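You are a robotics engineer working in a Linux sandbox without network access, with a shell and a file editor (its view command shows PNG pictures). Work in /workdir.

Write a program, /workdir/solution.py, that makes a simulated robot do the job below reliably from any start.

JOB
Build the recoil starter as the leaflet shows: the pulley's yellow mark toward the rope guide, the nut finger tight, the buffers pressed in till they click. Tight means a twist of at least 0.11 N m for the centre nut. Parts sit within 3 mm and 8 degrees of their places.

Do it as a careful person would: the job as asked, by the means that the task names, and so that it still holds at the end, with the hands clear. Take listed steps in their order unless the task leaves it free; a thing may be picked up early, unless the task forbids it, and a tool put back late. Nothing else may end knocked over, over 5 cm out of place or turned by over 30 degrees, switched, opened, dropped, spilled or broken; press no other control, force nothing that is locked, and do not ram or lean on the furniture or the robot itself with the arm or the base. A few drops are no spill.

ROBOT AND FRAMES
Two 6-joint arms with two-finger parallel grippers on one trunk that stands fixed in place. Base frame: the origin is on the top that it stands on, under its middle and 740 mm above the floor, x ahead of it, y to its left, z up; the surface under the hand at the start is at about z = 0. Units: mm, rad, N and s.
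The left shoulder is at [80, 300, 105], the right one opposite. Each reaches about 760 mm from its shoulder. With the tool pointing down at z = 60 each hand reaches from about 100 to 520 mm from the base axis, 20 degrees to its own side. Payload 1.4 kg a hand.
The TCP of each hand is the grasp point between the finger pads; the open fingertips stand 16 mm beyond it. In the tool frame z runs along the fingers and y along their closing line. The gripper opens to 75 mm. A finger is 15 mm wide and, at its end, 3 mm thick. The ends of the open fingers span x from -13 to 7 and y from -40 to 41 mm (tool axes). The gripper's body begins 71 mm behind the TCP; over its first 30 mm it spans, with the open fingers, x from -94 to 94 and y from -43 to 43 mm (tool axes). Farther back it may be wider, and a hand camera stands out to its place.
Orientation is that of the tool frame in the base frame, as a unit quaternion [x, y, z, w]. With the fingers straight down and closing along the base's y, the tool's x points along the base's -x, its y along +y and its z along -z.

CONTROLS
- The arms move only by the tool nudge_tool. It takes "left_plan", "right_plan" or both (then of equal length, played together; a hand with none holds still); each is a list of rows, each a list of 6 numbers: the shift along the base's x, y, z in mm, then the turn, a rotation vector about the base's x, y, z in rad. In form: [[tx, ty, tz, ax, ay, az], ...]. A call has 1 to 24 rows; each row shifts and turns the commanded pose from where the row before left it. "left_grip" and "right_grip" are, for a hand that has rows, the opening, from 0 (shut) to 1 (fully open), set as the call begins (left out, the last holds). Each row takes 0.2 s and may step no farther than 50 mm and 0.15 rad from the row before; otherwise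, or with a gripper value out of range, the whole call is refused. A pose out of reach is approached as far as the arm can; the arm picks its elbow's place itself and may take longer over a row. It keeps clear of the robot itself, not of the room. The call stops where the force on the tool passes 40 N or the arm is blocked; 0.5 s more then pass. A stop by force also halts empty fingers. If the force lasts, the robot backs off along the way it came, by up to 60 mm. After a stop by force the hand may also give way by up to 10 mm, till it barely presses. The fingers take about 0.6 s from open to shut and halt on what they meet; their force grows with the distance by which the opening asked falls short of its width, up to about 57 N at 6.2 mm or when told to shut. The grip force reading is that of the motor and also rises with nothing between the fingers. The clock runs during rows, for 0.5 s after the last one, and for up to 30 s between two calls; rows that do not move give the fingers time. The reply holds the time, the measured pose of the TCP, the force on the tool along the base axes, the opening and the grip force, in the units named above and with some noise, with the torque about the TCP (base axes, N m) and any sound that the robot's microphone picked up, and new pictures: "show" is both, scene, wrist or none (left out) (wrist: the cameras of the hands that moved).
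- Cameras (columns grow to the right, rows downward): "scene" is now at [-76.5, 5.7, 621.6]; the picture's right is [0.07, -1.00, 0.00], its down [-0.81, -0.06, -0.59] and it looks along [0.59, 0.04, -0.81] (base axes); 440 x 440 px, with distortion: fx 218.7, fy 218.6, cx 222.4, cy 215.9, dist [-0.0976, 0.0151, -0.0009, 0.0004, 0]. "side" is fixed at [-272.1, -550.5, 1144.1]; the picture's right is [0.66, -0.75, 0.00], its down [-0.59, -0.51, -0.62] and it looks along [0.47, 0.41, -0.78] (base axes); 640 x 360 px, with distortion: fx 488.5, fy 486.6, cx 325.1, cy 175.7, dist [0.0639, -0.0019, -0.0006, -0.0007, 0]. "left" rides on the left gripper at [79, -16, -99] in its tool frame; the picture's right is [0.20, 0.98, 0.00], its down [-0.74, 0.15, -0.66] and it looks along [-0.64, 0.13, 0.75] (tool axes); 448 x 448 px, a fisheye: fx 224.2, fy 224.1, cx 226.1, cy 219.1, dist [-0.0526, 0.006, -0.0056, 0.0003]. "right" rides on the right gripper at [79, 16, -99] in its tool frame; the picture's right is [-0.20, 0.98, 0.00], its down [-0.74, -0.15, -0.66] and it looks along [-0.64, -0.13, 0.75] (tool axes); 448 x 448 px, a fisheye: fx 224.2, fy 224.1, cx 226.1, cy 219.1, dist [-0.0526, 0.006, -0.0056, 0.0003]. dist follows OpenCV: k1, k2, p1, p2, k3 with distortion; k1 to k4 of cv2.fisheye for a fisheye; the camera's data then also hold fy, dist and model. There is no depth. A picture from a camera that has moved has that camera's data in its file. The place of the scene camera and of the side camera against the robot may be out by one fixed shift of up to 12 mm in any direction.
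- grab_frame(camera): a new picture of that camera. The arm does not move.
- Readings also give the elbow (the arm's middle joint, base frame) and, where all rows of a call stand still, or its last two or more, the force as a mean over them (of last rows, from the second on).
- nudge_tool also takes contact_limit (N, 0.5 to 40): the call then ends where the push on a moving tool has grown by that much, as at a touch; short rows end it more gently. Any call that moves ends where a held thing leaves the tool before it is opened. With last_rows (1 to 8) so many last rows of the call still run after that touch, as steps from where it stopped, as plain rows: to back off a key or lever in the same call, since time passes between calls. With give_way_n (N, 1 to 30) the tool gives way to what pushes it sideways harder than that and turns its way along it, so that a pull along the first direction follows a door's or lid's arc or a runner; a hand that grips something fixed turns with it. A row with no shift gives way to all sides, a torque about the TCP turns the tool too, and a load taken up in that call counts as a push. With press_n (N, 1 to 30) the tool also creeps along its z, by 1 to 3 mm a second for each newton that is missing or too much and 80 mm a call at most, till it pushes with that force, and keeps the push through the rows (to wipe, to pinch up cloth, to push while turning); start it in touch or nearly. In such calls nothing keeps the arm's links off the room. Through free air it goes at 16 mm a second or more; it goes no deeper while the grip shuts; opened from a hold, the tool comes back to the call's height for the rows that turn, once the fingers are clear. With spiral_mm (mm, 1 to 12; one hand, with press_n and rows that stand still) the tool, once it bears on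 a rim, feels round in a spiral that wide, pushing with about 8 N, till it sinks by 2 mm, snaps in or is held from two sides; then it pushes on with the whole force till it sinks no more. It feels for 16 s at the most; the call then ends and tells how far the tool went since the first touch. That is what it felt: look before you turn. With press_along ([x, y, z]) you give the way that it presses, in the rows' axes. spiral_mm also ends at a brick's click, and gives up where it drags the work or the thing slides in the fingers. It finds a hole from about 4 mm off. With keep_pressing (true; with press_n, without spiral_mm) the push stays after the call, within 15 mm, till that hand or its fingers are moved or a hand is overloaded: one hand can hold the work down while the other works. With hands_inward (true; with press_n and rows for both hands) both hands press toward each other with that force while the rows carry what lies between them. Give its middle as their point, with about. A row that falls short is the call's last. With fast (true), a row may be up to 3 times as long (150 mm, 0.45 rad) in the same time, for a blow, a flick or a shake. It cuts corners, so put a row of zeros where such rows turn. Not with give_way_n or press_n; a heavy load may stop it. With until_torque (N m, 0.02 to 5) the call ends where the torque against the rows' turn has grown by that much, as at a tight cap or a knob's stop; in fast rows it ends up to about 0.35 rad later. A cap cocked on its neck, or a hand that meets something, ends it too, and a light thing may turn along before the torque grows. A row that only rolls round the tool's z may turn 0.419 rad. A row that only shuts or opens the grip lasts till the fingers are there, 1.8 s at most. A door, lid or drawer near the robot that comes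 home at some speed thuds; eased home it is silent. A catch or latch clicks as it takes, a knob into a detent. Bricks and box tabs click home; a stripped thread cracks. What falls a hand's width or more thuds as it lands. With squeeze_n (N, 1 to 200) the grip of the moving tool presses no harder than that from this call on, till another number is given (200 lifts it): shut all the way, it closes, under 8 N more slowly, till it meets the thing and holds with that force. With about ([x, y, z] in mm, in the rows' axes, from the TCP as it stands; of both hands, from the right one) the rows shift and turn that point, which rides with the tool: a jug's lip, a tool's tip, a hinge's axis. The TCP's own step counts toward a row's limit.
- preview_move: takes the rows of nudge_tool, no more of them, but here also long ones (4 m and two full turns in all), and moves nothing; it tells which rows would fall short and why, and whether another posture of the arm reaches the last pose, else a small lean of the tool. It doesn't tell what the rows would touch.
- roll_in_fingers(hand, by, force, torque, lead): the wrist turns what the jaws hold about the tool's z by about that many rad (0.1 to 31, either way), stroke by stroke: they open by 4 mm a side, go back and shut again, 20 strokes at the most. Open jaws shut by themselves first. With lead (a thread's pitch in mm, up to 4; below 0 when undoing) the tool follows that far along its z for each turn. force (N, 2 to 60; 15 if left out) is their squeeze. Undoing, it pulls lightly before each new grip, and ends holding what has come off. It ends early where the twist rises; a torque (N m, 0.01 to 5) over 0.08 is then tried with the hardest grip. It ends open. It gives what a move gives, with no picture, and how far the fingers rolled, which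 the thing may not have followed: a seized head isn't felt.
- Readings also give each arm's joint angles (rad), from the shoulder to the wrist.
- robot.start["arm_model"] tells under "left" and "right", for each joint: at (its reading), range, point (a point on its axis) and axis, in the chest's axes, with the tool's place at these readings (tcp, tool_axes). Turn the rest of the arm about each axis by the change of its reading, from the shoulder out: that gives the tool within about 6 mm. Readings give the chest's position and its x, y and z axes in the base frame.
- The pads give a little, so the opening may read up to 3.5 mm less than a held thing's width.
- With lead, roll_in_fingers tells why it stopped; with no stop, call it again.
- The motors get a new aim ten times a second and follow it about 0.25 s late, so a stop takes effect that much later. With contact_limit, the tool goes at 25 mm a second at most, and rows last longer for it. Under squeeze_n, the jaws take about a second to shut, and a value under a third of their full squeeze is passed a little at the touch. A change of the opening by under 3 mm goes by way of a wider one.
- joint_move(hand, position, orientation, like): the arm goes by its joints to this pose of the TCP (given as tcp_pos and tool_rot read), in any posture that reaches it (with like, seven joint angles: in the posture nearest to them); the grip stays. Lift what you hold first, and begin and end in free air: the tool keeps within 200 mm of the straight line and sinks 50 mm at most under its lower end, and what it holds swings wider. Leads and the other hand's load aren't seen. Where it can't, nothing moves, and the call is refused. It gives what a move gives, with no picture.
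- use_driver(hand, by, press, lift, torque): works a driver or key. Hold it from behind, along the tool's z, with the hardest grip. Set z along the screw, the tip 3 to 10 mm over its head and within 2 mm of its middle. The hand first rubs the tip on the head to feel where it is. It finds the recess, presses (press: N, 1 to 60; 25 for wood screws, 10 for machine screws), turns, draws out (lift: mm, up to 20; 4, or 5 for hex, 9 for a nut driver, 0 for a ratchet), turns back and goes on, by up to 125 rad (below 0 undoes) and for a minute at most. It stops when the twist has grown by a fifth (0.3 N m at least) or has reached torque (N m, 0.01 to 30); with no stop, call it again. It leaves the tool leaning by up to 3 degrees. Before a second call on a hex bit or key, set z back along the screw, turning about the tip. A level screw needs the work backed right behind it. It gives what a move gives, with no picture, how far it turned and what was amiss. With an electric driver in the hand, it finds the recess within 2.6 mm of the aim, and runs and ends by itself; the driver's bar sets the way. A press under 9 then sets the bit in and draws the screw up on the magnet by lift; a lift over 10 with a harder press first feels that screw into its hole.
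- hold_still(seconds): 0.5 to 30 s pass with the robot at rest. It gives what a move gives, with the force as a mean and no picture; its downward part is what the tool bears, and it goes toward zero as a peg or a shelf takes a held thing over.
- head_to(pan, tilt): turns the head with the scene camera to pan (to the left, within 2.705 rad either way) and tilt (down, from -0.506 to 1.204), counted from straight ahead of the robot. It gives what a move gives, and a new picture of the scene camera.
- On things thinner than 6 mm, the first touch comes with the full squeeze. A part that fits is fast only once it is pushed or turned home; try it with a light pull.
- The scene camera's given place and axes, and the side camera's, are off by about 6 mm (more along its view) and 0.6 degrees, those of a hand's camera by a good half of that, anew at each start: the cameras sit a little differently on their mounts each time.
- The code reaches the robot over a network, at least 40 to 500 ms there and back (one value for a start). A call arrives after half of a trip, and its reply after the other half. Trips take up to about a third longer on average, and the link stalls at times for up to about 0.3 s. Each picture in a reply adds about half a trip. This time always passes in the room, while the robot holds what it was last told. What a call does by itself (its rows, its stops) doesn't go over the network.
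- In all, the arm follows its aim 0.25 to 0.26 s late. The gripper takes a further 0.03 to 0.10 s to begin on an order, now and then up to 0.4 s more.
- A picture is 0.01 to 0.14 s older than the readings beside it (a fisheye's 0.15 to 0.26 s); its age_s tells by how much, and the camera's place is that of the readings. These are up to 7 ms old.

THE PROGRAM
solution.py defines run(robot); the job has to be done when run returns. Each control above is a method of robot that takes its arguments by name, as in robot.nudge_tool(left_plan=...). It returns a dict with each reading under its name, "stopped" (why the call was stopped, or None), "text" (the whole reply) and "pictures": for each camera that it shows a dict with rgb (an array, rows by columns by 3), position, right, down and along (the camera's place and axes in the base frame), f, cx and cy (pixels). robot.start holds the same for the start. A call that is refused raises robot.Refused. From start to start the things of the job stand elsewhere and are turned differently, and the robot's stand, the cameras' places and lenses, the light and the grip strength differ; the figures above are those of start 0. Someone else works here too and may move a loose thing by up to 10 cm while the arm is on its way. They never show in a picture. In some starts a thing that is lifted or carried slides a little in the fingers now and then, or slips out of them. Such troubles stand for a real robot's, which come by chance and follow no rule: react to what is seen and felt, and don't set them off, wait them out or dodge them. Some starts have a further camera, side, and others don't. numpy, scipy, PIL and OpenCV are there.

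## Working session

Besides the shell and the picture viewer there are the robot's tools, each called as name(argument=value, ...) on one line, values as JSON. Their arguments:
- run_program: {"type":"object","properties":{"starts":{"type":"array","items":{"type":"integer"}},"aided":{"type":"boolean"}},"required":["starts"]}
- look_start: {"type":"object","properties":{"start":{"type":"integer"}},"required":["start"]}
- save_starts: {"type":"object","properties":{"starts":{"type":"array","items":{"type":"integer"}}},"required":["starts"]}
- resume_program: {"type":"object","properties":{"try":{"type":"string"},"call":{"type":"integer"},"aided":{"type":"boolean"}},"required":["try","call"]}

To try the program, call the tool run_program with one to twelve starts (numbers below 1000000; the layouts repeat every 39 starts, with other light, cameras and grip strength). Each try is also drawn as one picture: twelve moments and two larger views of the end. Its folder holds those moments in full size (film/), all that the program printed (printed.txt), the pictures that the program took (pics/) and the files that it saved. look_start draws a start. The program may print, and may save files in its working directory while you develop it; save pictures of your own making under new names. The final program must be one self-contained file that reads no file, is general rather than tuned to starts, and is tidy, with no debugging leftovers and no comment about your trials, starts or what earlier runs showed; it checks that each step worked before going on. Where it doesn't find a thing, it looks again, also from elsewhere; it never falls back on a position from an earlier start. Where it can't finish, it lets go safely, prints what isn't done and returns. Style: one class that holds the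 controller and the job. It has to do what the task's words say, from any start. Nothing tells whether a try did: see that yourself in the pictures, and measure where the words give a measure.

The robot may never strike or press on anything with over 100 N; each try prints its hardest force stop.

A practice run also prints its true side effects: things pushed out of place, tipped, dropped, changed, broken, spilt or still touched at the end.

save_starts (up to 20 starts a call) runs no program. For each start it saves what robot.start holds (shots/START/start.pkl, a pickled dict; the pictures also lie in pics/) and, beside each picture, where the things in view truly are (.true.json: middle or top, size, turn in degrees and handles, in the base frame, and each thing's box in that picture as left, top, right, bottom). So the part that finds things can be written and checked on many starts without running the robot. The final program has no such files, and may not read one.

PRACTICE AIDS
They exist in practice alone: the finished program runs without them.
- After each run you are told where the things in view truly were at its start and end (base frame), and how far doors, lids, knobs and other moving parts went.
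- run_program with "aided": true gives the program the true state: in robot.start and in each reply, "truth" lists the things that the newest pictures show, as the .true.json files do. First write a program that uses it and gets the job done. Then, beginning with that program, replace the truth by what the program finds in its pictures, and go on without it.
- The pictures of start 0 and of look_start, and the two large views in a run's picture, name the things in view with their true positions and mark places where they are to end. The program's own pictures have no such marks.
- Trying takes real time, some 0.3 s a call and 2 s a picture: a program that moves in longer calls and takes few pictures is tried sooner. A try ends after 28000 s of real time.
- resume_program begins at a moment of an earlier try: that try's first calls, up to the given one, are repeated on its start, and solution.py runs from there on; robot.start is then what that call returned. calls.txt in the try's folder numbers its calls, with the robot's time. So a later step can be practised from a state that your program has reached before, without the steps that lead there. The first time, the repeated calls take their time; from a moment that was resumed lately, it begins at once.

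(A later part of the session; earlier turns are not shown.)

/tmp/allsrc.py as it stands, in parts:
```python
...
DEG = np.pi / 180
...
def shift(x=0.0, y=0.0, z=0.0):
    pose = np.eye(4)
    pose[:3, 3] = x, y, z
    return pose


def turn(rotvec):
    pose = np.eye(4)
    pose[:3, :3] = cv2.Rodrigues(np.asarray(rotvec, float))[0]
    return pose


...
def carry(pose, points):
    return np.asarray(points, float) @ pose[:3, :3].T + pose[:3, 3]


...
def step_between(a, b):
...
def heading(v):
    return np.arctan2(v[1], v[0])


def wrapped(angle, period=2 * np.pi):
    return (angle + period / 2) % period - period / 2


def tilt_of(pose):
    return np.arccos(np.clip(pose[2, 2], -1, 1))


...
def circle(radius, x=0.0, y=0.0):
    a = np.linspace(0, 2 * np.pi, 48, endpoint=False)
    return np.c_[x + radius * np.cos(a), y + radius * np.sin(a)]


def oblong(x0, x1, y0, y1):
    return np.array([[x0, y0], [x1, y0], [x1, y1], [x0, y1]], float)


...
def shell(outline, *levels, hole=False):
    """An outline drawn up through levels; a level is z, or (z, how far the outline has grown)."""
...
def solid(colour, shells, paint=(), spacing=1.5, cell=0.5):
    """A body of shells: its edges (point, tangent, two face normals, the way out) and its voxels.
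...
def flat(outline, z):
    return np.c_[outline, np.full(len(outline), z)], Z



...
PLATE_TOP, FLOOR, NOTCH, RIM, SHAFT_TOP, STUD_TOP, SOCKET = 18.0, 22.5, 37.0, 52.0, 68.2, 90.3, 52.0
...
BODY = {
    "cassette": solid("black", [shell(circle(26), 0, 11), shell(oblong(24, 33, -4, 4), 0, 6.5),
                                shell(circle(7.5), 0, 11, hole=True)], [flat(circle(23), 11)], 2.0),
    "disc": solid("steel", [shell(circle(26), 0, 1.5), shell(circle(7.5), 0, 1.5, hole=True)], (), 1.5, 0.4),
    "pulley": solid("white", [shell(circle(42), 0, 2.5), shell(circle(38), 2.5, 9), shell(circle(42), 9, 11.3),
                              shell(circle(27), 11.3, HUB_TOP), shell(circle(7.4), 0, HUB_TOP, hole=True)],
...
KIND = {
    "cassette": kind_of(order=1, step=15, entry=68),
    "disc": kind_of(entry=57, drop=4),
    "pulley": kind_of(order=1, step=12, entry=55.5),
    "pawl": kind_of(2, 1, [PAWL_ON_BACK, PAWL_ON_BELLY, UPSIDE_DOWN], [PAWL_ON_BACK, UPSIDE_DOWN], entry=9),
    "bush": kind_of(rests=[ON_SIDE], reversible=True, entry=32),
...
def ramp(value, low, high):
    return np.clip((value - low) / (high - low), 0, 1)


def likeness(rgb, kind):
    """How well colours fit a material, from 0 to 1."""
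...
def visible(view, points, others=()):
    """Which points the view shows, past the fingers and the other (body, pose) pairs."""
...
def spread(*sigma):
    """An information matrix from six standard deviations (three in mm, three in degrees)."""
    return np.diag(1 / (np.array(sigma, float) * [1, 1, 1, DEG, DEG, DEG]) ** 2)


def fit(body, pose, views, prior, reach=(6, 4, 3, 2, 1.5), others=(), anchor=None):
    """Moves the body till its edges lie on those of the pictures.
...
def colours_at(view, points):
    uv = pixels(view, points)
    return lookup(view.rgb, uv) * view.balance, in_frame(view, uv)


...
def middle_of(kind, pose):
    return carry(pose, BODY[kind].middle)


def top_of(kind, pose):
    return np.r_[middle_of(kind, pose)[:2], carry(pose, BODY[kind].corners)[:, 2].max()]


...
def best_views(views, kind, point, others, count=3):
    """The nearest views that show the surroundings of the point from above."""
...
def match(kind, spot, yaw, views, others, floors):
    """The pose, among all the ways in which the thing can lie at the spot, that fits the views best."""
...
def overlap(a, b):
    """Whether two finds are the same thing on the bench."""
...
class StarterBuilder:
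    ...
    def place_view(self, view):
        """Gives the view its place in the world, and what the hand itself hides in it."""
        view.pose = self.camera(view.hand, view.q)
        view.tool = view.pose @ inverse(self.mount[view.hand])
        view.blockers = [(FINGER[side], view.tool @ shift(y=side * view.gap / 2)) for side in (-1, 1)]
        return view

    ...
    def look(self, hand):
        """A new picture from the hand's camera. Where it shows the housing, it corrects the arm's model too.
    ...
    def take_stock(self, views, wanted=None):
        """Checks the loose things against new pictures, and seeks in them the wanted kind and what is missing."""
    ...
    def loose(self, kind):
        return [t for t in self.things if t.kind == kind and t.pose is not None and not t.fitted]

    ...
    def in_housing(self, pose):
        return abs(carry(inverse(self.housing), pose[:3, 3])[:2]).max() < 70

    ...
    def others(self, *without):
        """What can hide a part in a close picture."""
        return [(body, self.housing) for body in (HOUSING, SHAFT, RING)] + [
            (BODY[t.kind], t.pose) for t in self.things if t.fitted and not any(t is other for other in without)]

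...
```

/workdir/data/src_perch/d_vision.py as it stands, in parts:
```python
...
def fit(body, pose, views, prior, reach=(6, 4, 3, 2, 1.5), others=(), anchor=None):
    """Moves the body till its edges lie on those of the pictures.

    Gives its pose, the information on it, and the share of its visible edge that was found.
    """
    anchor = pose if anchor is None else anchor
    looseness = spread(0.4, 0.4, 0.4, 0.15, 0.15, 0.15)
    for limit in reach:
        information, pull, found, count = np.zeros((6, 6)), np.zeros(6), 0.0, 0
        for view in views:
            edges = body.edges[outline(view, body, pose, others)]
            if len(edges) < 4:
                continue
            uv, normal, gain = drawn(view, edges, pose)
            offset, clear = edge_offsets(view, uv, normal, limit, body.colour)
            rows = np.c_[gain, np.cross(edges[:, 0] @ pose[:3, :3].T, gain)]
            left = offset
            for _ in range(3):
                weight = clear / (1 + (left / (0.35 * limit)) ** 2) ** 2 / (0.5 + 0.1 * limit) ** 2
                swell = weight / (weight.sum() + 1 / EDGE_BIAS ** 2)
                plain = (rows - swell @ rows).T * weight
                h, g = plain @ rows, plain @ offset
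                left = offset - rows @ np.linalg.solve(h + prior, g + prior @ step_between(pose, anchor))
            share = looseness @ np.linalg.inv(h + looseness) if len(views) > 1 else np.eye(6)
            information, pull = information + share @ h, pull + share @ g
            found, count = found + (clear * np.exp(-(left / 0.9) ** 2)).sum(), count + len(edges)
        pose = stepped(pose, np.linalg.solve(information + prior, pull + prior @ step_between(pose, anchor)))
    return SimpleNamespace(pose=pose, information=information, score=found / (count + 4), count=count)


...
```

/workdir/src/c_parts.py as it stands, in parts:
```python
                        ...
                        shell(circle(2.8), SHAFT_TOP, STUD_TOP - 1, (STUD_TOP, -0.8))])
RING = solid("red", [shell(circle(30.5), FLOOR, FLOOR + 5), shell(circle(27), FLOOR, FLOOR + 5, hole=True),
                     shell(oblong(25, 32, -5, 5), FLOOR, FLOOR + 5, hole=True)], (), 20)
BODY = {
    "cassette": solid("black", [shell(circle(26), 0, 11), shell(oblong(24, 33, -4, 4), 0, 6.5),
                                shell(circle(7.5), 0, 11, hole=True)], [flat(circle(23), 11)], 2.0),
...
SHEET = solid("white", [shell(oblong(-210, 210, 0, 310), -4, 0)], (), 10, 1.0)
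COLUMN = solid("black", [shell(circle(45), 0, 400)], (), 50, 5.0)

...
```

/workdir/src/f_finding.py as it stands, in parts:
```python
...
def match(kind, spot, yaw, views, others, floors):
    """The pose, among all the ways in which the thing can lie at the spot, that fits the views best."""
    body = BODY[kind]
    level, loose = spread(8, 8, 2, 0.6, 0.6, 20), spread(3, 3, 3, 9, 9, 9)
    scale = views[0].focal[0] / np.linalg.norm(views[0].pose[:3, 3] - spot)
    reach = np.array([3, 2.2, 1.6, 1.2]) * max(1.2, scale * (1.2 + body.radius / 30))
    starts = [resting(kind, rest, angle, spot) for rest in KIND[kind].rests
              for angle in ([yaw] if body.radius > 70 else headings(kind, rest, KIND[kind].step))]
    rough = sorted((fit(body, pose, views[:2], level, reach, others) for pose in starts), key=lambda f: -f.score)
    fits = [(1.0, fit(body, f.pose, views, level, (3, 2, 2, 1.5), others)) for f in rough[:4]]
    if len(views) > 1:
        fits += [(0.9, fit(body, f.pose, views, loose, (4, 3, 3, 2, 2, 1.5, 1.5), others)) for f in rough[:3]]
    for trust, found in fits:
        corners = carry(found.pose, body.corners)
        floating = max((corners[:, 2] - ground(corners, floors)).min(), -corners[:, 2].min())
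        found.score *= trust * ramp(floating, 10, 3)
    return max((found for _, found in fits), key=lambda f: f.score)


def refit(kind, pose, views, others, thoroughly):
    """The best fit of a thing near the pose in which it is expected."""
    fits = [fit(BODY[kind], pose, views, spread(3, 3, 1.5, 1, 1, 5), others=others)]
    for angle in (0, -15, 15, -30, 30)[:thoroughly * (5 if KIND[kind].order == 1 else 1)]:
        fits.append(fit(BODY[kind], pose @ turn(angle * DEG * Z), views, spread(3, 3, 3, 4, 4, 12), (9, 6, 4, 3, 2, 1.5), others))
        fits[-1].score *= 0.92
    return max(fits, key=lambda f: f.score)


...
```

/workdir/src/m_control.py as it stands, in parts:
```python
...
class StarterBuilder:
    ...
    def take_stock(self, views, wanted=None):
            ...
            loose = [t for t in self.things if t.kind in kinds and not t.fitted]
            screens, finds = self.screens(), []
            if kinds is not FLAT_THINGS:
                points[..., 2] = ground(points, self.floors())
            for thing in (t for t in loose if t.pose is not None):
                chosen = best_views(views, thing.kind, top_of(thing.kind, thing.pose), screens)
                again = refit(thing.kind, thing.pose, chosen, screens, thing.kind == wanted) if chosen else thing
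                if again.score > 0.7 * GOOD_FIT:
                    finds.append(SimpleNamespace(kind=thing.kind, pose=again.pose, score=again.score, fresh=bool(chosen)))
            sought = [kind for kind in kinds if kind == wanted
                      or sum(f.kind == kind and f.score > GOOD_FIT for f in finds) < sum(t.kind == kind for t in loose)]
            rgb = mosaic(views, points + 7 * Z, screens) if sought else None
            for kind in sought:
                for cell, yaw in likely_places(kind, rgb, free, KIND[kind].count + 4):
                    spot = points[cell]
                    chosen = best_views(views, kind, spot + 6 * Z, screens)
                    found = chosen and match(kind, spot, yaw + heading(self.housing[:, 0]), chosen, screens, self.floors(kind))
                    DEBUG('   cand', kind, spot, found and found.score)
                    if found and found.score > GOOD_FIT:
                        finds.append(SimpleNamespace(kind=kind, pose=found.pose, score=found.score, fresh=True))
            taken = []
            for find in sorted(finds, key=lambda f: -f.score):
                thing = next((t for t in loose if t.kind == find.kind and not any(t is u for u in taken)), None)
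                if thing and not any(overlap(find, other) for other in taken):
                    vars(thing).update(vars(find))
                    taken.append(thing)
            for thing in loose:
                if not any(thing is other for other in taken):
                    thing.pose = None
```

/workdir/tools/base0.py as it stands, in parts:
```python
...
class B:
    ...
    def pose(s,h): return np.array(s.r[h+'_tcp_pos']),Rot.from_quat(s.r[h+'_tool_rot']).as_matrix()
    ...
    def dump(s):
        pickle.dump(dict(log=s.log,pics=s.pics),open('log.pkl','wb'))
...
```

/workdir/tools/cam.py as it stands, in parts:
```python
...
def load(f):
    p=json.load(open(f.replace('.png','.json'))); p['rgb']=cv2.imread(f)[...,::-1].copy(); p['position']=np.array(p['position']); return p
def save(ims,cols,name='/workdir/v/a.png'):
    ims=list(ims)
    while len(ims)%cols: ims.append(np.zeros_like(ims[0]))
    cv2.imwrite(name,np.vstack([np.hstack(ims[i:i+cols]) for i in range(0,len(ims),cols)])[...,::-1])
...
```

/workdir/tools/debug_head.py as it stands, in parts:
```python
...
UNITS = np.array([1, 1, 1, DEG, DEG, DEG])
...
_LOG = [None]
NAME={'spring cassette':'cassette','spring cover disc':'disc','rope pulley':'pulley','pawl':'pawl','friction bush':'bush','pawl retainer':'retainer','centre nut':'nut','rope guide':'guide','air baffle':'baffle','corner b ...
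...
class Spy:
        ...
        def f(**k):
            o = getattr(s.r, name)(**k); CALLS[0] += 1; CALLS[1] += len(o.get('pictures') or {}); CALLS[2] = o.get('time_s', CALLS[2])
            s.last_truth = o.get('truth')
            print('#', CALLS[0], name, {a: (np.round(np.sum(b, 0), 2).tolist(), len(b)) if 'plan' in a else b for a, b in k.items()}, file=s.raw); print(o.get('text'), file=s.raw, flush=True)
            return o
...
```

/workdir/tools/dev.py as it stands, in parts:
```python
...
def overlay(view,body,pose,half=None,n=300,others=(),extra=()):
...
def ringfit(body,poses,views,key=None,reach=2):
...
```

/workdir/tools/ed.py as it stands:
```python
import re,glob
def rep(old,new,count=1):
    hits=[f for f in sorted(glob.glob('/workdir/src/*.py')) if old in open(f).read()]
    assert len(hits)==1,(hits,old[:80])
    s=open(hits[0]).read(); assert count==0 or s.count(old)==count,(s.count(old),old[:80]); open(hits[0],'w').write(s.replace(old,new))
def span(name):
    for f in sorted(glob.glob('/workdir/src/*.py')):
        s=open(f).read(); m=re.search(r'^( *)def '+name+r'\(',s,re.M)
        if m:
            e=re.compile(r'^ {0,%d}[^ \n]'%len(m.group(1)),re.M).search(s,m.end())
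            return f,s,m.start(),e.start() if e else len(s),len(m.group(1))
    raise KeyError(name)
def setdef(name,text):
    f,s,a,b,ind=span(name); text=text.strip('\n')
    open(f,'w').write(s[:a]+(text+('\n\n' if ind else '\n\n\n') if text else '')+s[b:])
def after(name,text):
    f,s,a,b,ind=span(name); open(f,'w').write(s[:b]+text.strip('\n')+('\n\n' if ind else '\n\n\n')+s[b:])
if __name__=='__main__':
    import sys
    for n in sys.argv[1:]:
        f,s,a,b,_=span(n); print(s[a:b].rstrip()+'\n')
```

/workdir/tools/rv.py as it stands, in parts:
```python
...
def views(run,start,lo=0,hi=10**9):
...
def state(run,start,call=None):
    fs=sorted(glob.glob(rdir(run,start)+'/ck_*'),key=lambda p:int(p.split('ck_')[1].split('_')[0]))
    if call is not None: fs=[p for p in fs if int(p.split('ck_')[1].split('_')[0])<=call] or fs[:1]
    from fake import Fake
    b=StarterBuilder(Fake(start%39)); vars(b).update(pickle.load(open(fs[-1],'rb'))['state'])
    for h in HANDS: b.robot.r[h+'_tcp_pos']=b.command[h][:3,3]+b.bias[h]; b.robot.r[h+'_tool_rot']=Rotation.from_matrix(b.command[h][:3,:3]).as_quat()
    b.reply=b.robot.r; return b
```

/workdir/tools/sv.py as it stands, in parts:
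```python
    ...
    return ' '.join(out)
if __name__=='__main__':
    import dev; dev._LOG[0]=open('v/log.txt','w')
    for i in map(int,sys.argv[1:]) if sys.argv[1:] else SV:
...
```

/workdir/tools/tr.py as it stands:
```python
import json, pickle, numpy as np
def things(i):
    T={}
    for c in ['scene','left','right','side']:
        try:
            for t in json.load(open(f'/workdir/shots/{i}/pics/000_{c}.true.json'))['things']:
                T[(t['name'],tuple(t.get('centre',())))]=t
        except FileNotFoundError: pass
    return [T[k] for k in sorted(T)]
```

```bash
cd /workdir && cat > tools/reg.py <<'E'
# ./py tools/reg.py kinds runs... : replays each 'located' look against the truth
from rv import *
import re, dev, functools
from tr import things as truth0
dev._LOG[0]=open('/workdir/v/log.txt','w')
def cases(run,kinds=None):
    for d in sorted(glob.glob('/workdir/runs/%03d_start*'%run)):
        s=int(d.split('start')[-1]); ck=None
        for l in open(d+'/log.txt'):
            m=re.match(r'\[c(\d+) p\d+ t\d+\] +(\S+) ?(\S*)',l)
            if m and m[2]=='CK': ck=int(m[1])
            if m and m[2]=='located' and ck is not None:
                if not kinds or m[3] in kinds: yield run,s,ck,int(m[1]),m[3]
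                ck=None
@functools.lru_cache(None)
def to_base(run,s):
    b=state(run,s,0); T=truth0(s%39); A=[];B=[]
    for t in T:
        c=[middle_of(x.kind,x.pose)[:2] for x in b.things if x.kind==NAME.get(t['name']) and x.pose is not None]
        c=sorted(c,key=lambda p:np.linalg.norm(p-t['centre'][:2]))
        if c and np.linalg.norm(c[0]-t['centre'][:2])<30: A.append(c[0]);B.append(t['centre'][:2])
    M=cv2.estimateAffinePartial2D(np.float32(A),np.float32(B),ransacReprojThreshold=3)[0]
    return M
def setup(run,s,ck,call,kind):
    b=state(run,s,ck); V=views(run,s,ck+1,call); out=[]
    for v in V:
        b.snapshot=lambda h:b.place_view(v); out.append(b.look(v.hand))
    return b,[b.place_view(v) for v in out[-2:]],len(V)
def error(run,s,kind,pose,truth):
    M=to_base(run,s); p=middle_of(kind,pose); p=np.r_[M@np.r_[p[:2],1],p[2]]
    T=sorted([t for t in truth if NAME.get(t['name'])==kind],key=lambda t:np.linalg.norm(p-t['centre']))
    if not T: return None
    t=T[0]; ti=tilt_of(pose)/DEG; tt=t['tilt']
    if KIND[kind].reversible: ti,tt=min(ti,180-ti),min(tt,180-tt)
    dy=wrapped(heading(pose[:,0])+heading(M[:,0])-t['yaw']*DEG,2*np.pi/KIND[kind].order)/DEG if tt<10 and KIND[kind].order<24 else 0
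    return np.r_[p-t['centre'],ti-tt,dy]
def one(c):
    run,s,ck,call,kind=c
    try: b,V,n=setup(*c)
    except Exception as e: return c,None,repr(e)
    if not V: return c,None,'noviews'
    t0=time.process_time(); b.take_stock(V,kind); dt=time.process_time()-t0
    aim=carry(V[-1].tool,50*Z); L=sorted([t for t in b.loose(kind) if t.fresh],key=lambda t:np.linalg.norm(t.pose[:2,3]-aim[:2]))
    if not L: return c,None,'lost'
    e=error(run,s,kind,L[0].pose,sum([v.truth or [] for v in V],[]))
    return c,e,'%.2f %s %.0fs'%(L[0].score,'in' if b.in_housing(L[0].pose) else '',dt)
if __name__=='__main__':
    import multiprocessing as mp
    C=[c for r in sys.argv[2:] for c in cases(int(r),None if sys.argv[1]=='all' else sys.argv[1].split(','))]; n=0
    with mp.Pool(2) as P:
        for c,e,txt in P.imap(one,C):
            bad=e is None or np.linalg.norm(e[:3])>4 or abs(e[3])>4 or abs(e[4])>4; n+=bad
            if bad or os.environ.get('ALL'): print(*c,None if e is None else e.round(1),txt,flush=True)
    print(n,'bad of',len(C))
E
time ./py tools/reg.py all 34
```

```text
34 0 109 114 cassette [ 0.2 -0.9 -1.6  0.9  5.1] 0.40 in 3s
34 1 116 120 cassette [  0.6   7.4  -1.4   0.9 169. ] 0.42 in 3s
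34 1 152 157 cassette [   4.5   -5.    -0.9   -2.6 -128.9] 0.37 in 6s
34 1 186 191 cassette [ -0.4  -4.9   0.9  -2.8 -75.2] 0.36 in 5s
34 1 221 225 cassette [ -1.1  -0.7  -1.3  -2.5 -26.4] 0.40 in 3s
34 1 255 259 cassette [ 0.5  0.8 -3.8 -1.   7. ] 0.40 in 4s
34 1 269 274 cassette [ 0.7  0.6 -3.5 -1.2  7.2] 0.42 in 5s
34 1 311 315 cassette [  0.9   8.2  -1.7  -2.6 167.7] 0.41 in 4s
34 1 325 329 cassette [  1.6   7.9  -1.5  -2.8 167.6] 0.42 in 3s
34 1 340 344 cassette [  1.9   7.8  -1.4  -2.9 166.4] 0.41 in 4s
34 1 355 359 cassette [  1.6   7.7  -1.5  -2.9 166.8] 0.39 in 3s
34 10 108 113 cassette [ 0.1 -1.6 -1.2  0.6  6.7] 0.37 in 6s
34 10 210 215 pawl [-1.5 -2.1  0.3 -7.4  0. ] 0.60  2s
34 12 107 112 cassette [-0.4 -1.1 -1.1  0.8  4.7] 0.44 in 4s
34 12 310 313 pawl [-0.3  2.1  1.3  4.4  0. ] 0.53  1s
34 12 315 317 pawl [-0.4  2.3  1.4  4.6  0. ] 0.57  1s
34 12 319 321 pawl [-0.3  1.9  1.5  4.7  0. ] 0.58  1s
34 16 151 171 pulley [ 1.2 -0.5 -4.6  0.2 -0.4] 0.50  4s
34 16 237 242 pawl [ 1.   0.1  0.3 -4.2  0. ] 0.66  2s
34 16 265 269 pawl [ 7.8  1.5 -0.6 -0.   0. ] 0.75  1s
34 16 299 303 pawl [ 3.9 -0.1  4.9 -0.3  0. ] 0.69  1s
34 16 305 319 pawl [ 6.7 -1.7 -0.3 -0.2  0. ] 0.74  1s
34 16 321 325 pawl [14.1  1.6  0.6  0.1  0. ] 0.37  4s
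34 16 327 331 pawl [13.8  1.1  0.5  0.   0. ] 0.71  3s
34 21 109 114 cassette [-0.3 -0.8 -1.5  0.6  5.7] 0.33 in 2s
34 21 401 405 pawl [-1.1 -0.4 -0.   4.2 -2. ] 0.64 in 3s
34 21 446 450 pawl [-3.5 -0.2  6.2  0.1 -0.8] 0.63 in 2s
34 27 109 113 cassette [ 0.3  0.2 -1.7  0.8  6.3] 0.39 in 3s
34 27 455 470 pawl [-0.4 -0.6  1.3 -5.2  0. ] 0.67  8s
34 27 490 496 pawl [-0.4 -1.2  0.9 -5.   0. ] 0.66  3s
34 34 104 112 cassette [  -0.1    6.9   -0.9    0.6 -178.3] 0.48 in 4s
34 34 145 150 cassette [ 0.8  0.4 -1.  -2.4 -6.2] 0.49 in 5s
34 34 182 187 cassette [ 2.4  2.7 -0.8 -2.2 54.2] 0.48 in 3s
34 34 197 202 cassette [ 3.1  2.  -0.6 -2.3 56.2] 0.45 in 5s
34 34 237 242 cassette [   4.1    5.2   -1.7   -2.9 -141.2] 0.45 in 4s
34 34 257 262 cassette [ 0.2  0.7 -1.1 -2.9  8.6] 0.48 in 4s
34 34 298 303 cassette [ 4.7  2.2 -1.3 -2.5 90.6] 0.48 in 4s
34 34 333 338 cassette [  2.5   4.4  -2.   -2.5 -76.9] 0.46 in 4s
34 34 349 354 cassette [  3.1   4.5  -2.4  -2.5 -87. ] 0.47 in 4s
34 34 364 369 cassette [  3.2   2.9  -0.8  -2.5 -76.7] 0.44 in 4s
34 34 400 405 cassette [ 0.9 -0.5 -1.5 -2.2 -6.8] 0.47 in 5s
34 6 101 109 cassette [ 3.1  2.9 -1.5  1.  82. ] 0.48 in 3s
34 6 120 125 cassette [ 2.9  1.3 -0.7  0.3 62.5] 0.49 in 3s
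34 6 134 139 cassette [ 2.9  1.3 -0.6  0.5 62.5] 0.50 in 3s
34 6 149 154 cassette [ 2.4  1.2 -0.7  0.4 62.6] 0.50 in 4s
34 6 163 168 cassette [ 2.7  1.2 -0.7  0.6 64.4] 0.50 in 3s
34 7 81 93 cassette [ 0.7  0.5 -4.1  0.8  0.4] 0.57  2s
34 7 323 329 pawl [ 0.5 -0.9 -0.1 -6.6  0. ] 0.62  2s
34 7 341 349 pawl [-1.   0.3  0.9 -6.7  0. ] 0.67  2s
34 7 378 385 pawl [ 0.5 -0.6 -0.7 -8.2 -2.3] 0.70 in 2s
50 bad of 161
real	4m5.105s
user	8m2.557s
sys	0m1.375s
```

```bash
cd /workdir && cat > v/t.py <<'E'
from reg import *
ims=[]
for c in [(34,0,109,114),(34,1,116,120),(34,34,104,112),(34,6,101,109)]:
    b,V,n=setup(*c,'cassette'); M=to_base(*c[:2]); t=[t for t in V[-1].truth if 'cassette' in t['name']][0]
    yaw=t['yaw']*DEG-heading(M[:,0]); P=shift(*b.housing[:2,3],FLOOR)@turn(yaw*Z); print(c,wrapped(yaw-heading(b.housing[:,0]))/DEG)
    ims.append(np.vstack([overlay(v,BODY['cassette'],v.drift@P,n=380,others=b.others()) for v in V]))
Image.fromarray(np.hstack(ims)).save('v/a.png')
E
./py v/t.py
```

```text
(34, 0, 109, 114) -1.0201361342900066
(34, 1, 116, 120) -2.1035489158317695
(34, 34, 104, 112) -1.0457448425110492
(34, 6, 101, 109) 0.9946708714187602
```

View /workdir/v/a.png

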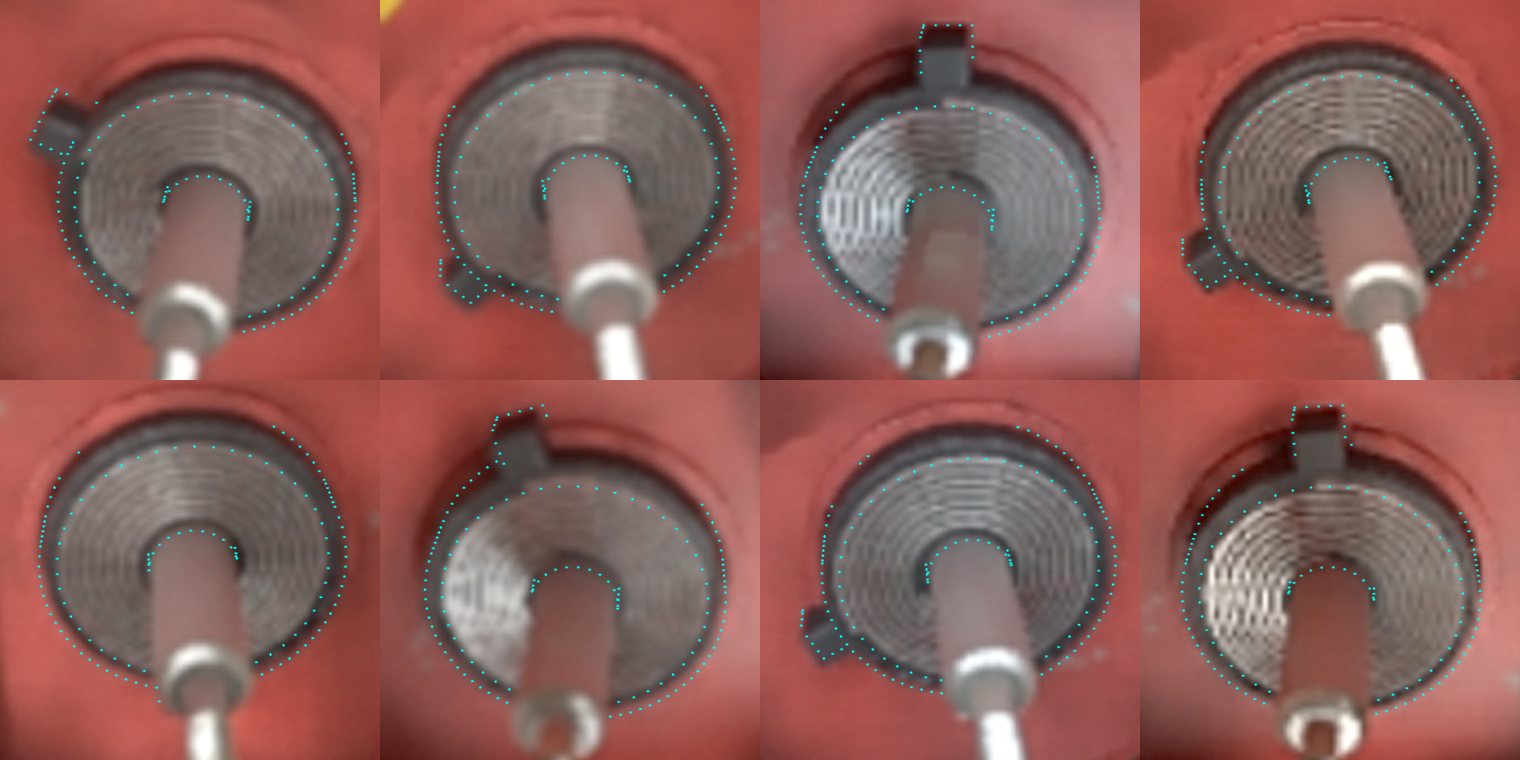

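```bash
cd /workdir && cp -r src data/src_run34 && cat > v/e.py <<'E'
from ed import *
rep('''    Gives its pose, the information on it, and the share of its visible edge that was found.
''','''    Gives its pose, the information on it, the share of its visible edge that was found (score), and a merit
    by which poses that show more or less of their edge can be compared.
''')
rep('''    return SimpleNamespace(pose=pose, information=information, score=found / (count + 4), count=count)''',
'''    return SimpleNamespace(pose=pose, information=information, count=count,
                           score=found / (count + 4), merit=found / (count + 4) ** 0.4)''')
rep('''for pose in starts), key=lambda f: -f.score)''','''for pose in starts), key=lambda f: -f.merit)''')
rep('''        found.score *= trust * ramp(floating, 10, 3)
    return max((found for _, found in fits), key=lambda f: f.score)''','''        trust *= ramp(floating, 10, 3)
        found.score, found.merit = trust * found.score, trust * found.merit
    return max((found for _, found in fits), key=lambda f: f.merit)''')
rep('''        fits[-1].score *= 0.92
    return max(fits, key=lambda f: f.score)''','''    fits[0].merit *= 1.06
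    return max(fits, key=lambda f: f.merit)''')
rep('''pose=again.pose, score=again.score, fresh=bool(chosen)))''','''pose=again.pose, score=again.score,
                                                 merit=again.merit * bool(chosen), fresh=bool(chosen)))''')
rep('''pose=found.pose, score=found.score, fresh=True))''','''pose=found.pose, score=found.score, merit=found.merit, fresh=True))''')
rep('''            taken = []
            for find in sorted(finds, key=lambda f: -f.score):''','''            finds = [a for a in finds if not any(a.kind == b.kind and a.merit < b.merit and overlap(a, b) for b in finds)]
            taken = []
            for find in sorted(finds, key=lambda f: -f.score):''')
rep('oblong(24, 33, -4, 4), 0, 6.5)','oblong(24, 32.3, -3.7, 3.7), 0, 6.5)')
rep('''RING = solid("red", [shell(circle(30.5), FLOOR, FLOOR + 5), shell(circle(27), FLOOR, FLOOR + 5, hole=True),
                     shell(oblong(25, 32, -5, 5), FLOOR, FLOOR + 5, hole=True)], (), 20)''','''RING = solid("red", [shell(circle(30.5), FLOOR, FLOOR + 4), shell(circle(27), FLOOR, FLOOR + 4, hole=True),
                     shell(oblong(25, 32, -5, 5), FLOOR, FLOOR + 4, hole=True)], (), 20)''')
E
./py v/e.py && sed -i 's/    b.reply=b.robot.r; return b/    for t in b.things: vars(t).setdefault("merit",0)\n    b.reply=b.robot.r; return b/' tools/rv.py && time ./py tools/reg.py cassette 34
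```

```text
34 0 109 114 cassette [ 0.  -0.5 -1.2  0.8  5.3] 0.37 in 3s
34 1 116 120 cassette [-0.2  0.8 -1.2  0.9  4.2] 0.42 in 4s
34 1 152 157 cassette [  0.5  -6.3  -1.1  -0.2 151.2] 0.39 in 5s
34 1 186 191 cassette [  -3.1   -5.9    0.3   -2.9 -126.9] 0.34 in 5s
34 1 221 225 cassette [-0.5  1.3 -1.3 -2.3  8.1] 0.39 in 3s
34 1 255 259 cassette [ 0.3  1.1 -3.7 -1.   7.5] 0.44 in 4s
34 1 269 274 cassette [ 0.4  0.9 -3.5 -1.2  7.7] 0.43 in 5s
34 1 311 315 cassette [-0.4  1.8 -1.5 -2.6  5.7] 0.41 in 4s
34 1 325 329 cassette [  1.5   7.6  -1.5  -2.8 167.5] 0.41 in 3s
34 1 340 344 cassette [  1.7   7.5  -1.3  -2.9 166.8] 0.39 in 4s
34 1 355 359 cassette [  1.5   7.4  -1.5  -2.9 166.9] 0.39 in 3s
34 10 108 113 cassette [-0.1 -1.3 -0.8  0.6  5.8] 0.36 in 7s
34 12 107 112 cassette [-0.5 -0.8 -1.1  0.8  4.9] 0.42 in 4s
34 21 109 114 cassette [-0.6 -0.4 -1.   0.4  5.7] 0.31 in 3s
34 27 109 113 cassette [ 0.2  0.5 -1.2  0.7  6.5] 0.40 in 4s
34 34 145 150 cassette [ 0.8  0.1 -1.1 -2.4 -6.8] 0.47 in 5s
34 34 182 187 cassette [ 0.   1.2 -0.7 -0.2  4.5] 0.48 in 3s
34 34 197 202 cassette [ 3.   2.  -0.5 -0.4 57. ] 0.47 in 4s
34 34 237 242 cassette [ 2.6 -0.8 -1.5 -0.5 45.2] 0.44 in 4s
34 34 257 262 cassette [   4.4    5.8   -1.    -0.8 -159.7] 0.48 in 4s
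34 34 333 338 cassette [  4.1  -1.8  -1.7  -1.3 124.8] 0.47 in 3s
34 34 349 354 cassette [  2.5   4.1  -2.2  -2.6 -77.1] 0.44 in 3s
34 34 364 369 cassette [  3.7   2.5  -0.8  -2.8 -86.2] 0.43 in 4s
34 34 400 405 cassette [ 0.8  0.5 -1.6 -2.1  9. ] 0.45 in 4s
34 6 120 125 cassette [ 2.9  2.7 -0.5  0.3 84.6] 0.46 in 3s
34 6 134 139 cassette [ 2.6  1.4 -0.6  0.5 61. ] 0.49 in 2s
34 6 163 168 cassette [ 2.3  1.3 -0.5  0.5 63.6] 0.49 in 3s
34 7 81 93 cassette [ 0.8  0.7 -4.1  0.7 -0.4] 0.57  2s
28 bad of 50
real	1m36.948s
user	3m5.567s
sys	0m0.552s
```

```bash
cd /workdir && cat > v/e.py <<'E'
from ed import *
after('refit','''
def with_tab(pose, views, others):
    """The cassette's pose, turned to where the pictures show its dark tab, if they clearly do."""
    tab, yaws = np.array(list(itertools.product((28.5, 30, 31.3), np.linspace(-3, 3, 5), (1, 3.5, 6)))), np.arange(360) * DEG
    points = np.array([carry(pose @ turn(yaw * Z), tab) for yaw in yaws])
    dark, count = np.zeros((2, len(yaws)))
    for view in views:
        seen = visible(view, points.reshape(-1, 3), [(CASSETTE_DRUM, pose), *others]).reshape(points.shape[:2])
        dark, count = dark + (seen * likeness(colours_at(view, points)[0], "black")).sum(1), count + seen.sum(1)
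    share = ndimage.gaussian_filter1d(dark / (count + 6), 1.5, mode="wrap")
    return pose @ turn(yaws[share.argmax()] * Z) if share.max() > np.percentile(share, 75) + 0.3 else pose
''')
rep('''COLUMN = solid(''','''CASSETTE_DRUM = solid("black", [shell(circle(27), 0, 11.5)], (), 50, 1.0)
COLUMN = solid(''')
rep('''                    vars(thing).update(vars(find))
''','''                    vars(thing).update(vars(find))
                    if thing.kind == "cassette" and thing.fresh:
                        thing.pose = with_tab(thing.pose, best_views(views, "cassette", top_of("cassette", thing.pose), screens), screens)
''')
E
./py v/e.py; time ALL=1 ./py tools/reg.py cassette 34 | awk '{printf "%s ", $2":"$4; for(i=6;i<=NF;i++) if ($i ~ /\]$/) printf "%s | ", $i} END{print $0}'
```

```text
0:78 2.9] | 0:114 6.3] | 1:75 1.3] | 1:120 4.2] | 1:157 -3.8] | 1:191 -6.9] | 1:225 8.1] | 1:259 7.5] | 1:274 7.7] | 1:315 3.7] | 1:329 3.5] | 1:344 166.8] | 1:359 166.9] | 10:78 -1.7] | 10:113 6.8] | 12:78 ] | 12:112 4.9] | 16:72 -1.6] | 16:115 5.1] | 21:76 ] | 21:114 6.7] | 27:76 3.9] | 27:113 5.5] | 31:78 0.4] | 31:85 0.4] | 31:92 -0.7] | 31:99 0.4] | 31:106 0.4] | 34:77 1.1] | 34:112 ] | 34:150 -5.8] | 34:187 4.5] | 34:202 3.9] | 34:242 4.1] | 34:262 3.3] | 34:303 3.8] | 34:338 0.8] | 34:354 0.9] | 34:369 -0.2] | 34:405 ] | 6:74 0.7] | 6:109 4.2] | 6:125 3.6] | 6:139 ] | 6:154 3.7] | 6:168 3.6] | 7:74 1.2] | 7:93 0.6] | 7:113 2.6] | 7:150 3.7] | bad:50 18 bad of 50
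real	1m31.613s
user	2m57.963s
sys	0m1.011s
```

```bash
cd /workdir && cat > v/t.py <<'E'
from reg import *
ims=[]
for c in [(34,0,109,114),(34,10,108,113),(34,1,340,344),(34,6,101,109)]:
    b,V,n=setup(*c,'cassette'); b.take_stock(V,'cassette'); P=b.loose('cassette')[0].pose; print(c,step_between(b.housing,P)/UNITS,[step_between(P,v.drift@P)/UNITS for v in V])
    ims.append(np.vstack([overlay(v,BODY['cassette'],P,n=330,others=b.others()) for v in V]))
Image.fromarray(np.hstack(ims)).save('v/a.png')
E
./py v/t.py
```

```text
(34, 0, 109, 114) [-0.2  -0.32 21.31 -0.25 -0.72  5.25] [array([-0.46, -0.48, -0.18,  0.01, -0.03, -0.11]), array([-0.24, -0.09, -0.13, -0.01, -0.04, -0.11])]
(34, 10, 108, 113) [-0.6  -0.62 21.66 -0.12 -0.54  6.65] [array([-0.11, -0.12,  0.21,  0.08, -0.02, -0.08]), array([-0.23, -0.  ,  0.13, -0.03, -0.  , -0.05])]
(34, 1, 340, 344) [ -0.24   0.38  22.23  -0.56   1.49 159.7 ] [array([-0.34,  0.45,  0.13,  0.01, -0.02,  0.07]), array([ 0.04,  0.78,  0.01, -0.04, -0.04,  0.29])]
(34, 6, 101, 109) [-0.6   0.33 21.29  0.01 -0.77  5.18] [array([-0.51,  0.26, -0.04, -0.02,  0.02,  0.06]), array([-0.18,  0.17,  0.21, -0.01, -0.05,  0.06])]
```

View /workdir/v/a.png

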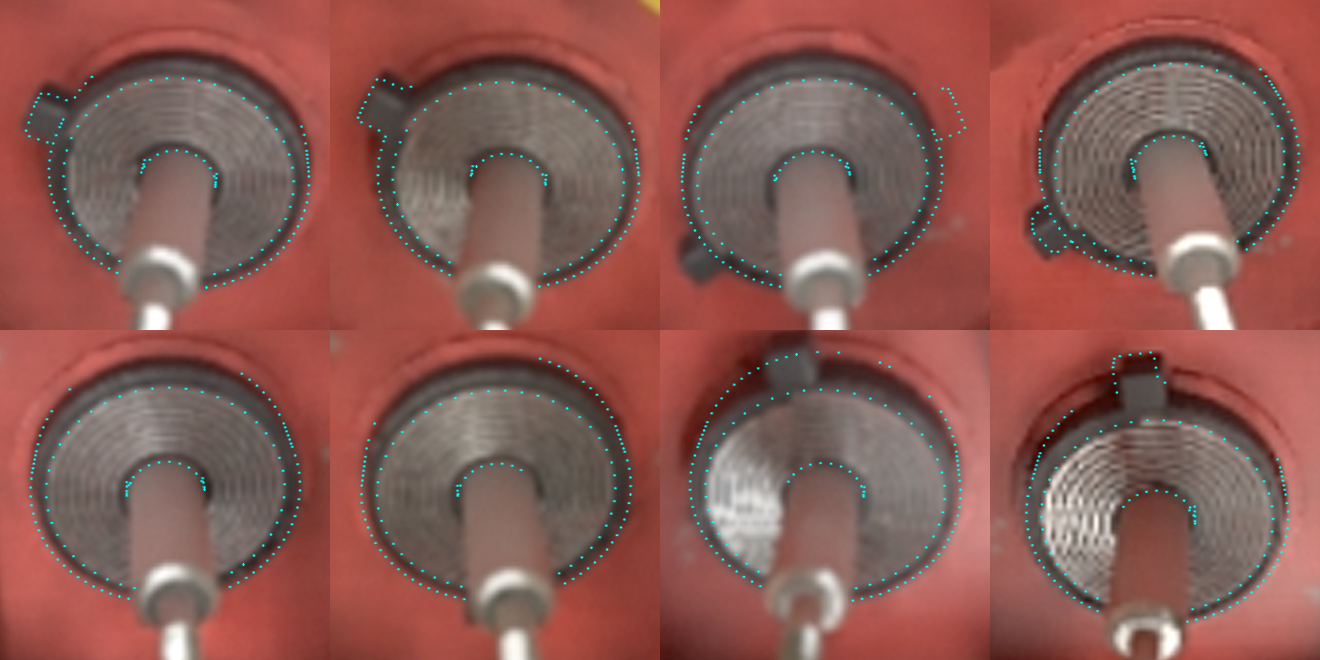

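```bash
cd /workdir && cat > v/t.py <<'E'
from reg import *
import os
if not os.path.exists('v/cas.pkl'):
    D=[]
    for c in cases(34,['cassette']):
        b,V,n=setup(*c); M=to_base(*c[:2]); t=[t for t in V[-1].truth if 'cassette' in t['name']][0]
        if t['tilt']>0 or (c[1] in(31,6) and c[3]>112): continue
        ins=t['centre'][2]>20; yaw=t['yaw']*DEG-heading(M[:,0])
        if not ins: b.take_stock(V,'cassette')
        for v in V:
            P=v.drift@shift(*b.housing[:2,3],FLOOR)@turn(yaw*Z) if ins else shift(*b.loose('cassette')[0].pose[:2,3],0)@turn(yaw*Z)
            P=fit(BODY['cassette'],P,[v],spread(1,1,.05,.05,.05,.05),others=b.others()).pose
            D.append((v,P,b.others(),ins))
    pickle.dump(D,open('v/cas.pkl','wb'))
D=pickle.load(open('v/cas.pkl','rb'))
for ins in (0,1):
    print('in',ins); ringfit(BODY['cassette'],[d[1] for d in D if d[3]==ins],[d[0] for d in D if d[3]==ins],key=lambda p:'tab' if p[0]>26.5 else round(float(np.hypot(*p[:2]))))
# carve
x,z=np.meshgrid(np.arange(26,35,.75),np.arange(12,-1,-1.)); pts=np.stack([x,0*x,z],-1)
for ins in (0,1):
    A=np.array([likeness(colours_at(v,carry(P,pts))[0],'black') for v,P,o,i in D if i==ins]); print(len(A)); print((np.percentile(A,20,axis=0)*9.9).astype(int))
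E
./py v/t.py
```

```text
in 0Traceback (most recent call last):
  File "/workdir/v/t.py", line 17, in <module>
    print('in',ins); ringfit(BODY['cassette'],[d[1] for d in D if d[3]==ins],[d[0] for d in D if d[3]==ins],key=lambda p:'tab' if p[0]>26.5 else round(float(np.hypot(*p[:2]))))
                     ~~~~~~~^^^^^^^^^^^^^^^^^^^^^^^^^^^^^^^^^^^^^^^^^^^^^^^^^^^^^^^^^^^^^^^^^^^^^^^^^^^^^^^^^^^^^^^^^^^^^^^^^^^^^^^^^^^^^^^^^^^^^^^^^^^^^^^^^^^^^^^^^^^^^^^^^^^^
  File "/workdir/tools/dev.py", line 27, in ringfit
    for k in sorted(G):
             ~~~~~~^^^
TypeError: '<' not supported between instances of 'str' and 'int'
```

```bash
cd /workdir && sed -i "s/'tab' if p/99 if p/" v/t.py && ./py v/t.py
```

```text
in 0
   (7, '0.0', '') 96 out,z [0.17 1.16] clear 0.65 med 0.30
   (7, '11.0', '') 123 out,z [-0.42 -0.06] clear 0.35 med 0.85
   (7, 'side', '') 51 out,z [-0.42 -0.  ] clear 0.57 med 0.19
   (8, '0.0', '') 255 out,z [0.25 1.47] clear 0.63 med 0.21
   (8, '11.0', '') 270 out,z [-0.6  -0.49] clear 0.48 med 0.40
   (8, 'side', '') 247 out,z [-0.29 -0.  ] clear 0.42 med 0.49
   (23, '11.0', 'paint') 1632 out,z [-0.02 -0.88] clear 0.58 med 0.35
   (26, '0.0', '') 1060 out,z [-0.16  0.71] clear 0.88 med 0.14
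   (26, '11.0', '') 1644 out,z [-0.07 -0.36] clear 0.90 med 0.14
   (26, 'side', '') 392 out,z [-0.11 -0.  ] clear 0.90 med 0.15
   (99, '0.0', '') 149 out,z [0.01 0.13] clear 0.79 med 0.18
   (99, '6.5', '') 168 out,z [0.68 2.23] clear 0.71 med 0.28
   (99, 'side', '') 100 out,z [0.1 0. ] clear 0.82 med 0.14
in 1
   (7, '0.0', '') 30 out,z [-0.5   0.18] clear 0.21 med 0.98
   (7, '11.0', '') 90 out,z [ 0.57 -0.58] clear 0.53 med 0.26
   (7, 'side', '') 10 out,z [0.88 0.  ] clear 0.56 med 0.27
   (8, '0.0', '') 163 out,z [-0.43 -0.02] clear 0.16 med 0.88
   (8, '11.0', '') 141 out,z [ 0.29 -0.32] clear 0.55 med 0.21
   (8, 'side', '') 133 out,z [ 0.54 -0.  ] clear 0.56 med 0.43
   (23, '11.0', 'paint') 960 out,z [ 0.14 -0.52] clear 0.47 med 0.34
   (26, '0.0', '') 630 out,z [0.04 3.07] clear 0.31 med 0.30
   (26, '11.0', '') 975 out,z [-0.28  0.3 ] clear 0.59 med 0.27
   (26, 'side', '') 223 out,z [0.02 0.  ] clear 0.54 med 0.51
   (99, '0.0', '') 64 out,z [-0.29  1.06] clear 0.32 med 0.24
   (99, '6.5', '') 104 out,z [0.4  0.22] clear 0.23 med 2.03
   (99, 'side', '') 56 out,z [-0.22 -0.  ] clear 0.44 med 0.25
34
[[9 9 9 9 9 9 9 9 6 1 0 0]
 [9 9 9 9 9 9 9 9 8 3 0 0]
 [9 9 9 9 9 9 9 9 9 5 1 0]
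 [9 9 9 9 9 9 9 9 9 6 2 0]
 [9 9 9 9 9 9 9 9 9 7 2 0]
 [9 9 9 9 9 9 9 9 9 7 2 1]
 [9 9 9 9 9 9 9 9 9 5 2 0]
 [9 9 9 9 9 9 9 9 9 3 2 0]
 [9 9 9 9 9 9 9 9 7 2 1 0]
 [9 9 9 9 9 9 9 9 6 2 2 0]
 [9 9 9 9 9 9 9 9 5 2 1 0]
 [9 9 9 9 9 9 9 8 3 2 0 0]
 [9 9 9 9 9 9 9 6 2 1 0 0]]
20
[[9 9 9 9 9 5 0 0 0 0 0 0]
 [9 9 9 9 9 9 5 0 0 0 0 0]
 [9 9 9 9 9 9 9 4 0 0 0 0]
 [9 9 9 9 9 9 9 2 0 0 0 0]
 [9 9 9 9 9 9 5 1 0 0 0 0]
 [9 9 9 9 9 7 3 1 0 0 0 0]
 [8 9 9 9 9 4 2 2 0 0 0 0]
 [8 8 9 9 9 1 1 0 0 0 0 0]
 [6 8 8 9 5 0 0 0 0 0 0 0]
 [5 5 8 6 1 0 0 0 0 0 0 0]
 [3 4 5 4 0 0 0 0 0 0 0 0]
 [2 2 2 0 0 0 0 0 0 0 0 0]
 [0 0 0 0 0 0 0 0 0 0 0 0]]
```

```bash
cd /workdir && cat > v/e.py <<'E'
from ed import *
rep('''[shell(circle(26), 0, 11), shell(oblong(24, 32.3, -3.7, 3.7), 0, 6.5),
                                shell(circle(7.5), 0, 11, hole=True)], [flat(circle(23), 11)], 2.0),''','''[shell(circle(25.9), (0, -0.4), 0.5, 10.8), shell(oblong(24, 32.8, -3.9, 3.9), 0.5, 10.3),
                                shell(circle(7.6), 0, 11, hole=True)], [flat(circle(23), 10.4)], 2.0),''')
rep('(28.5, 30, 31.3), np.linspace(-3, 3, 5), (1, 3.5, 6)','(28.5, 30.2, 32), np.linspace(-3.2, 3.2, 5), (4, 7, 10)')
E
./py v/e.py; ./py v/t.py | grep '^in\|(99\|(2'; time ALL=1 ./py tools/reg.py cassette 34 | tr -d '[]' | awk '{printf "%s %s | ", $2":"$4, $10} END{print $0}'
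```

```text
in 0
   (23, '10.4', 'paint') 1632 out,z [-0.03 -0.32] clear 0.57 med 0.34
   (26, '0.5', '') 1045 out,z [-0.05  0.21] clear 0.88 med 0.14
   (26, '10.8', '') 1556 out,z [ 0.03 -0.15] clear 0.93 med 0.15
   (26, 'side', '') 319 out,z [-0.01 -0.  ] clear 0.92 med 0.15
   (99, '0.5', '') 169 out,z [-0.31 -0.22] clear 0.78 med 0.20
   (99, '10.3', '') 188 out,z [ 0.07 -0.11] clear 0.83 med 0.23
   (99, 'side', '') 170 out,z [-0.35 -0.  ] clear 0.87 med 0.16
in 1
   (23, '10.4', 'paint') 960 out,z [0.15 0.04] clear 0.47 med 0.36
   (26, '0.5', '') 624 out,z [0.13 2.62] clear 0.32 med 0.30
   (26, '10.8', '') 910 out,z [-0.2   0.52] clear 0.59 med 0.25
   (26, 'side', '') 176 out,z [0.1 0. ] clear 0.57 med 0.51
   (99, '0.5', '') 79 out,z [-0.61  0.89] clear 0.33 med 0.22
   (99, '10.3', '') 112 out,z [-0.3   1.41] clear 0.57 med 0.37
   (99, 'side', '') 100 out,z [-0.72  0.  ] clear 0.43 med 0.26
0:78 0.5 | 0:114 3. | 1:75 1. | 1:120 2.4 | 1:157 -1.2 | 1:191 -1.3 | 1:225 1.7 | 1:259 2.9 | 1:274 2.7 | 1:315 1.1 | 1:329 1.4 | 1:344 2.3 | 1:359 1.9 | 10:78 0.6 | 10:113 3. | 12:78 -0.2 | 12:112 1.4 | 16:72 -0.9 | 16:115 1.7 | 21:76 -0.3 | 21:114 2.4 | 27:76 -0. | 27:113 2.5 | 31:78 -0.2 | 31:85 0.2 | 31:92 -0.2 | 31:99 -0.1 | 31:106 -0.1 | 34:77 0.6 | 34:112 0.3 | 34:150 -2.5 | 34:187 2.5 | 34:202 2. | 34:242 2.1 | 34:262 0.5 | 34:303 1.3 | 34:338 1.2 | 34:354 1.4 | 34:369 0.6 | 34:405 0.4 | 6:74 0.3 | 6:109 1.5 | 6:125 1.4 | 6:139 1.6 | 6:154 1.5 | 6:168 1.4 | 7:74 0.2 | 7:93 0.1 | 7:113 0.7 | 7:150 2. | bad:50  | 0 bad of 50
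real	1m40.505s
user	3m13.825s
sys	0m1.608s
```

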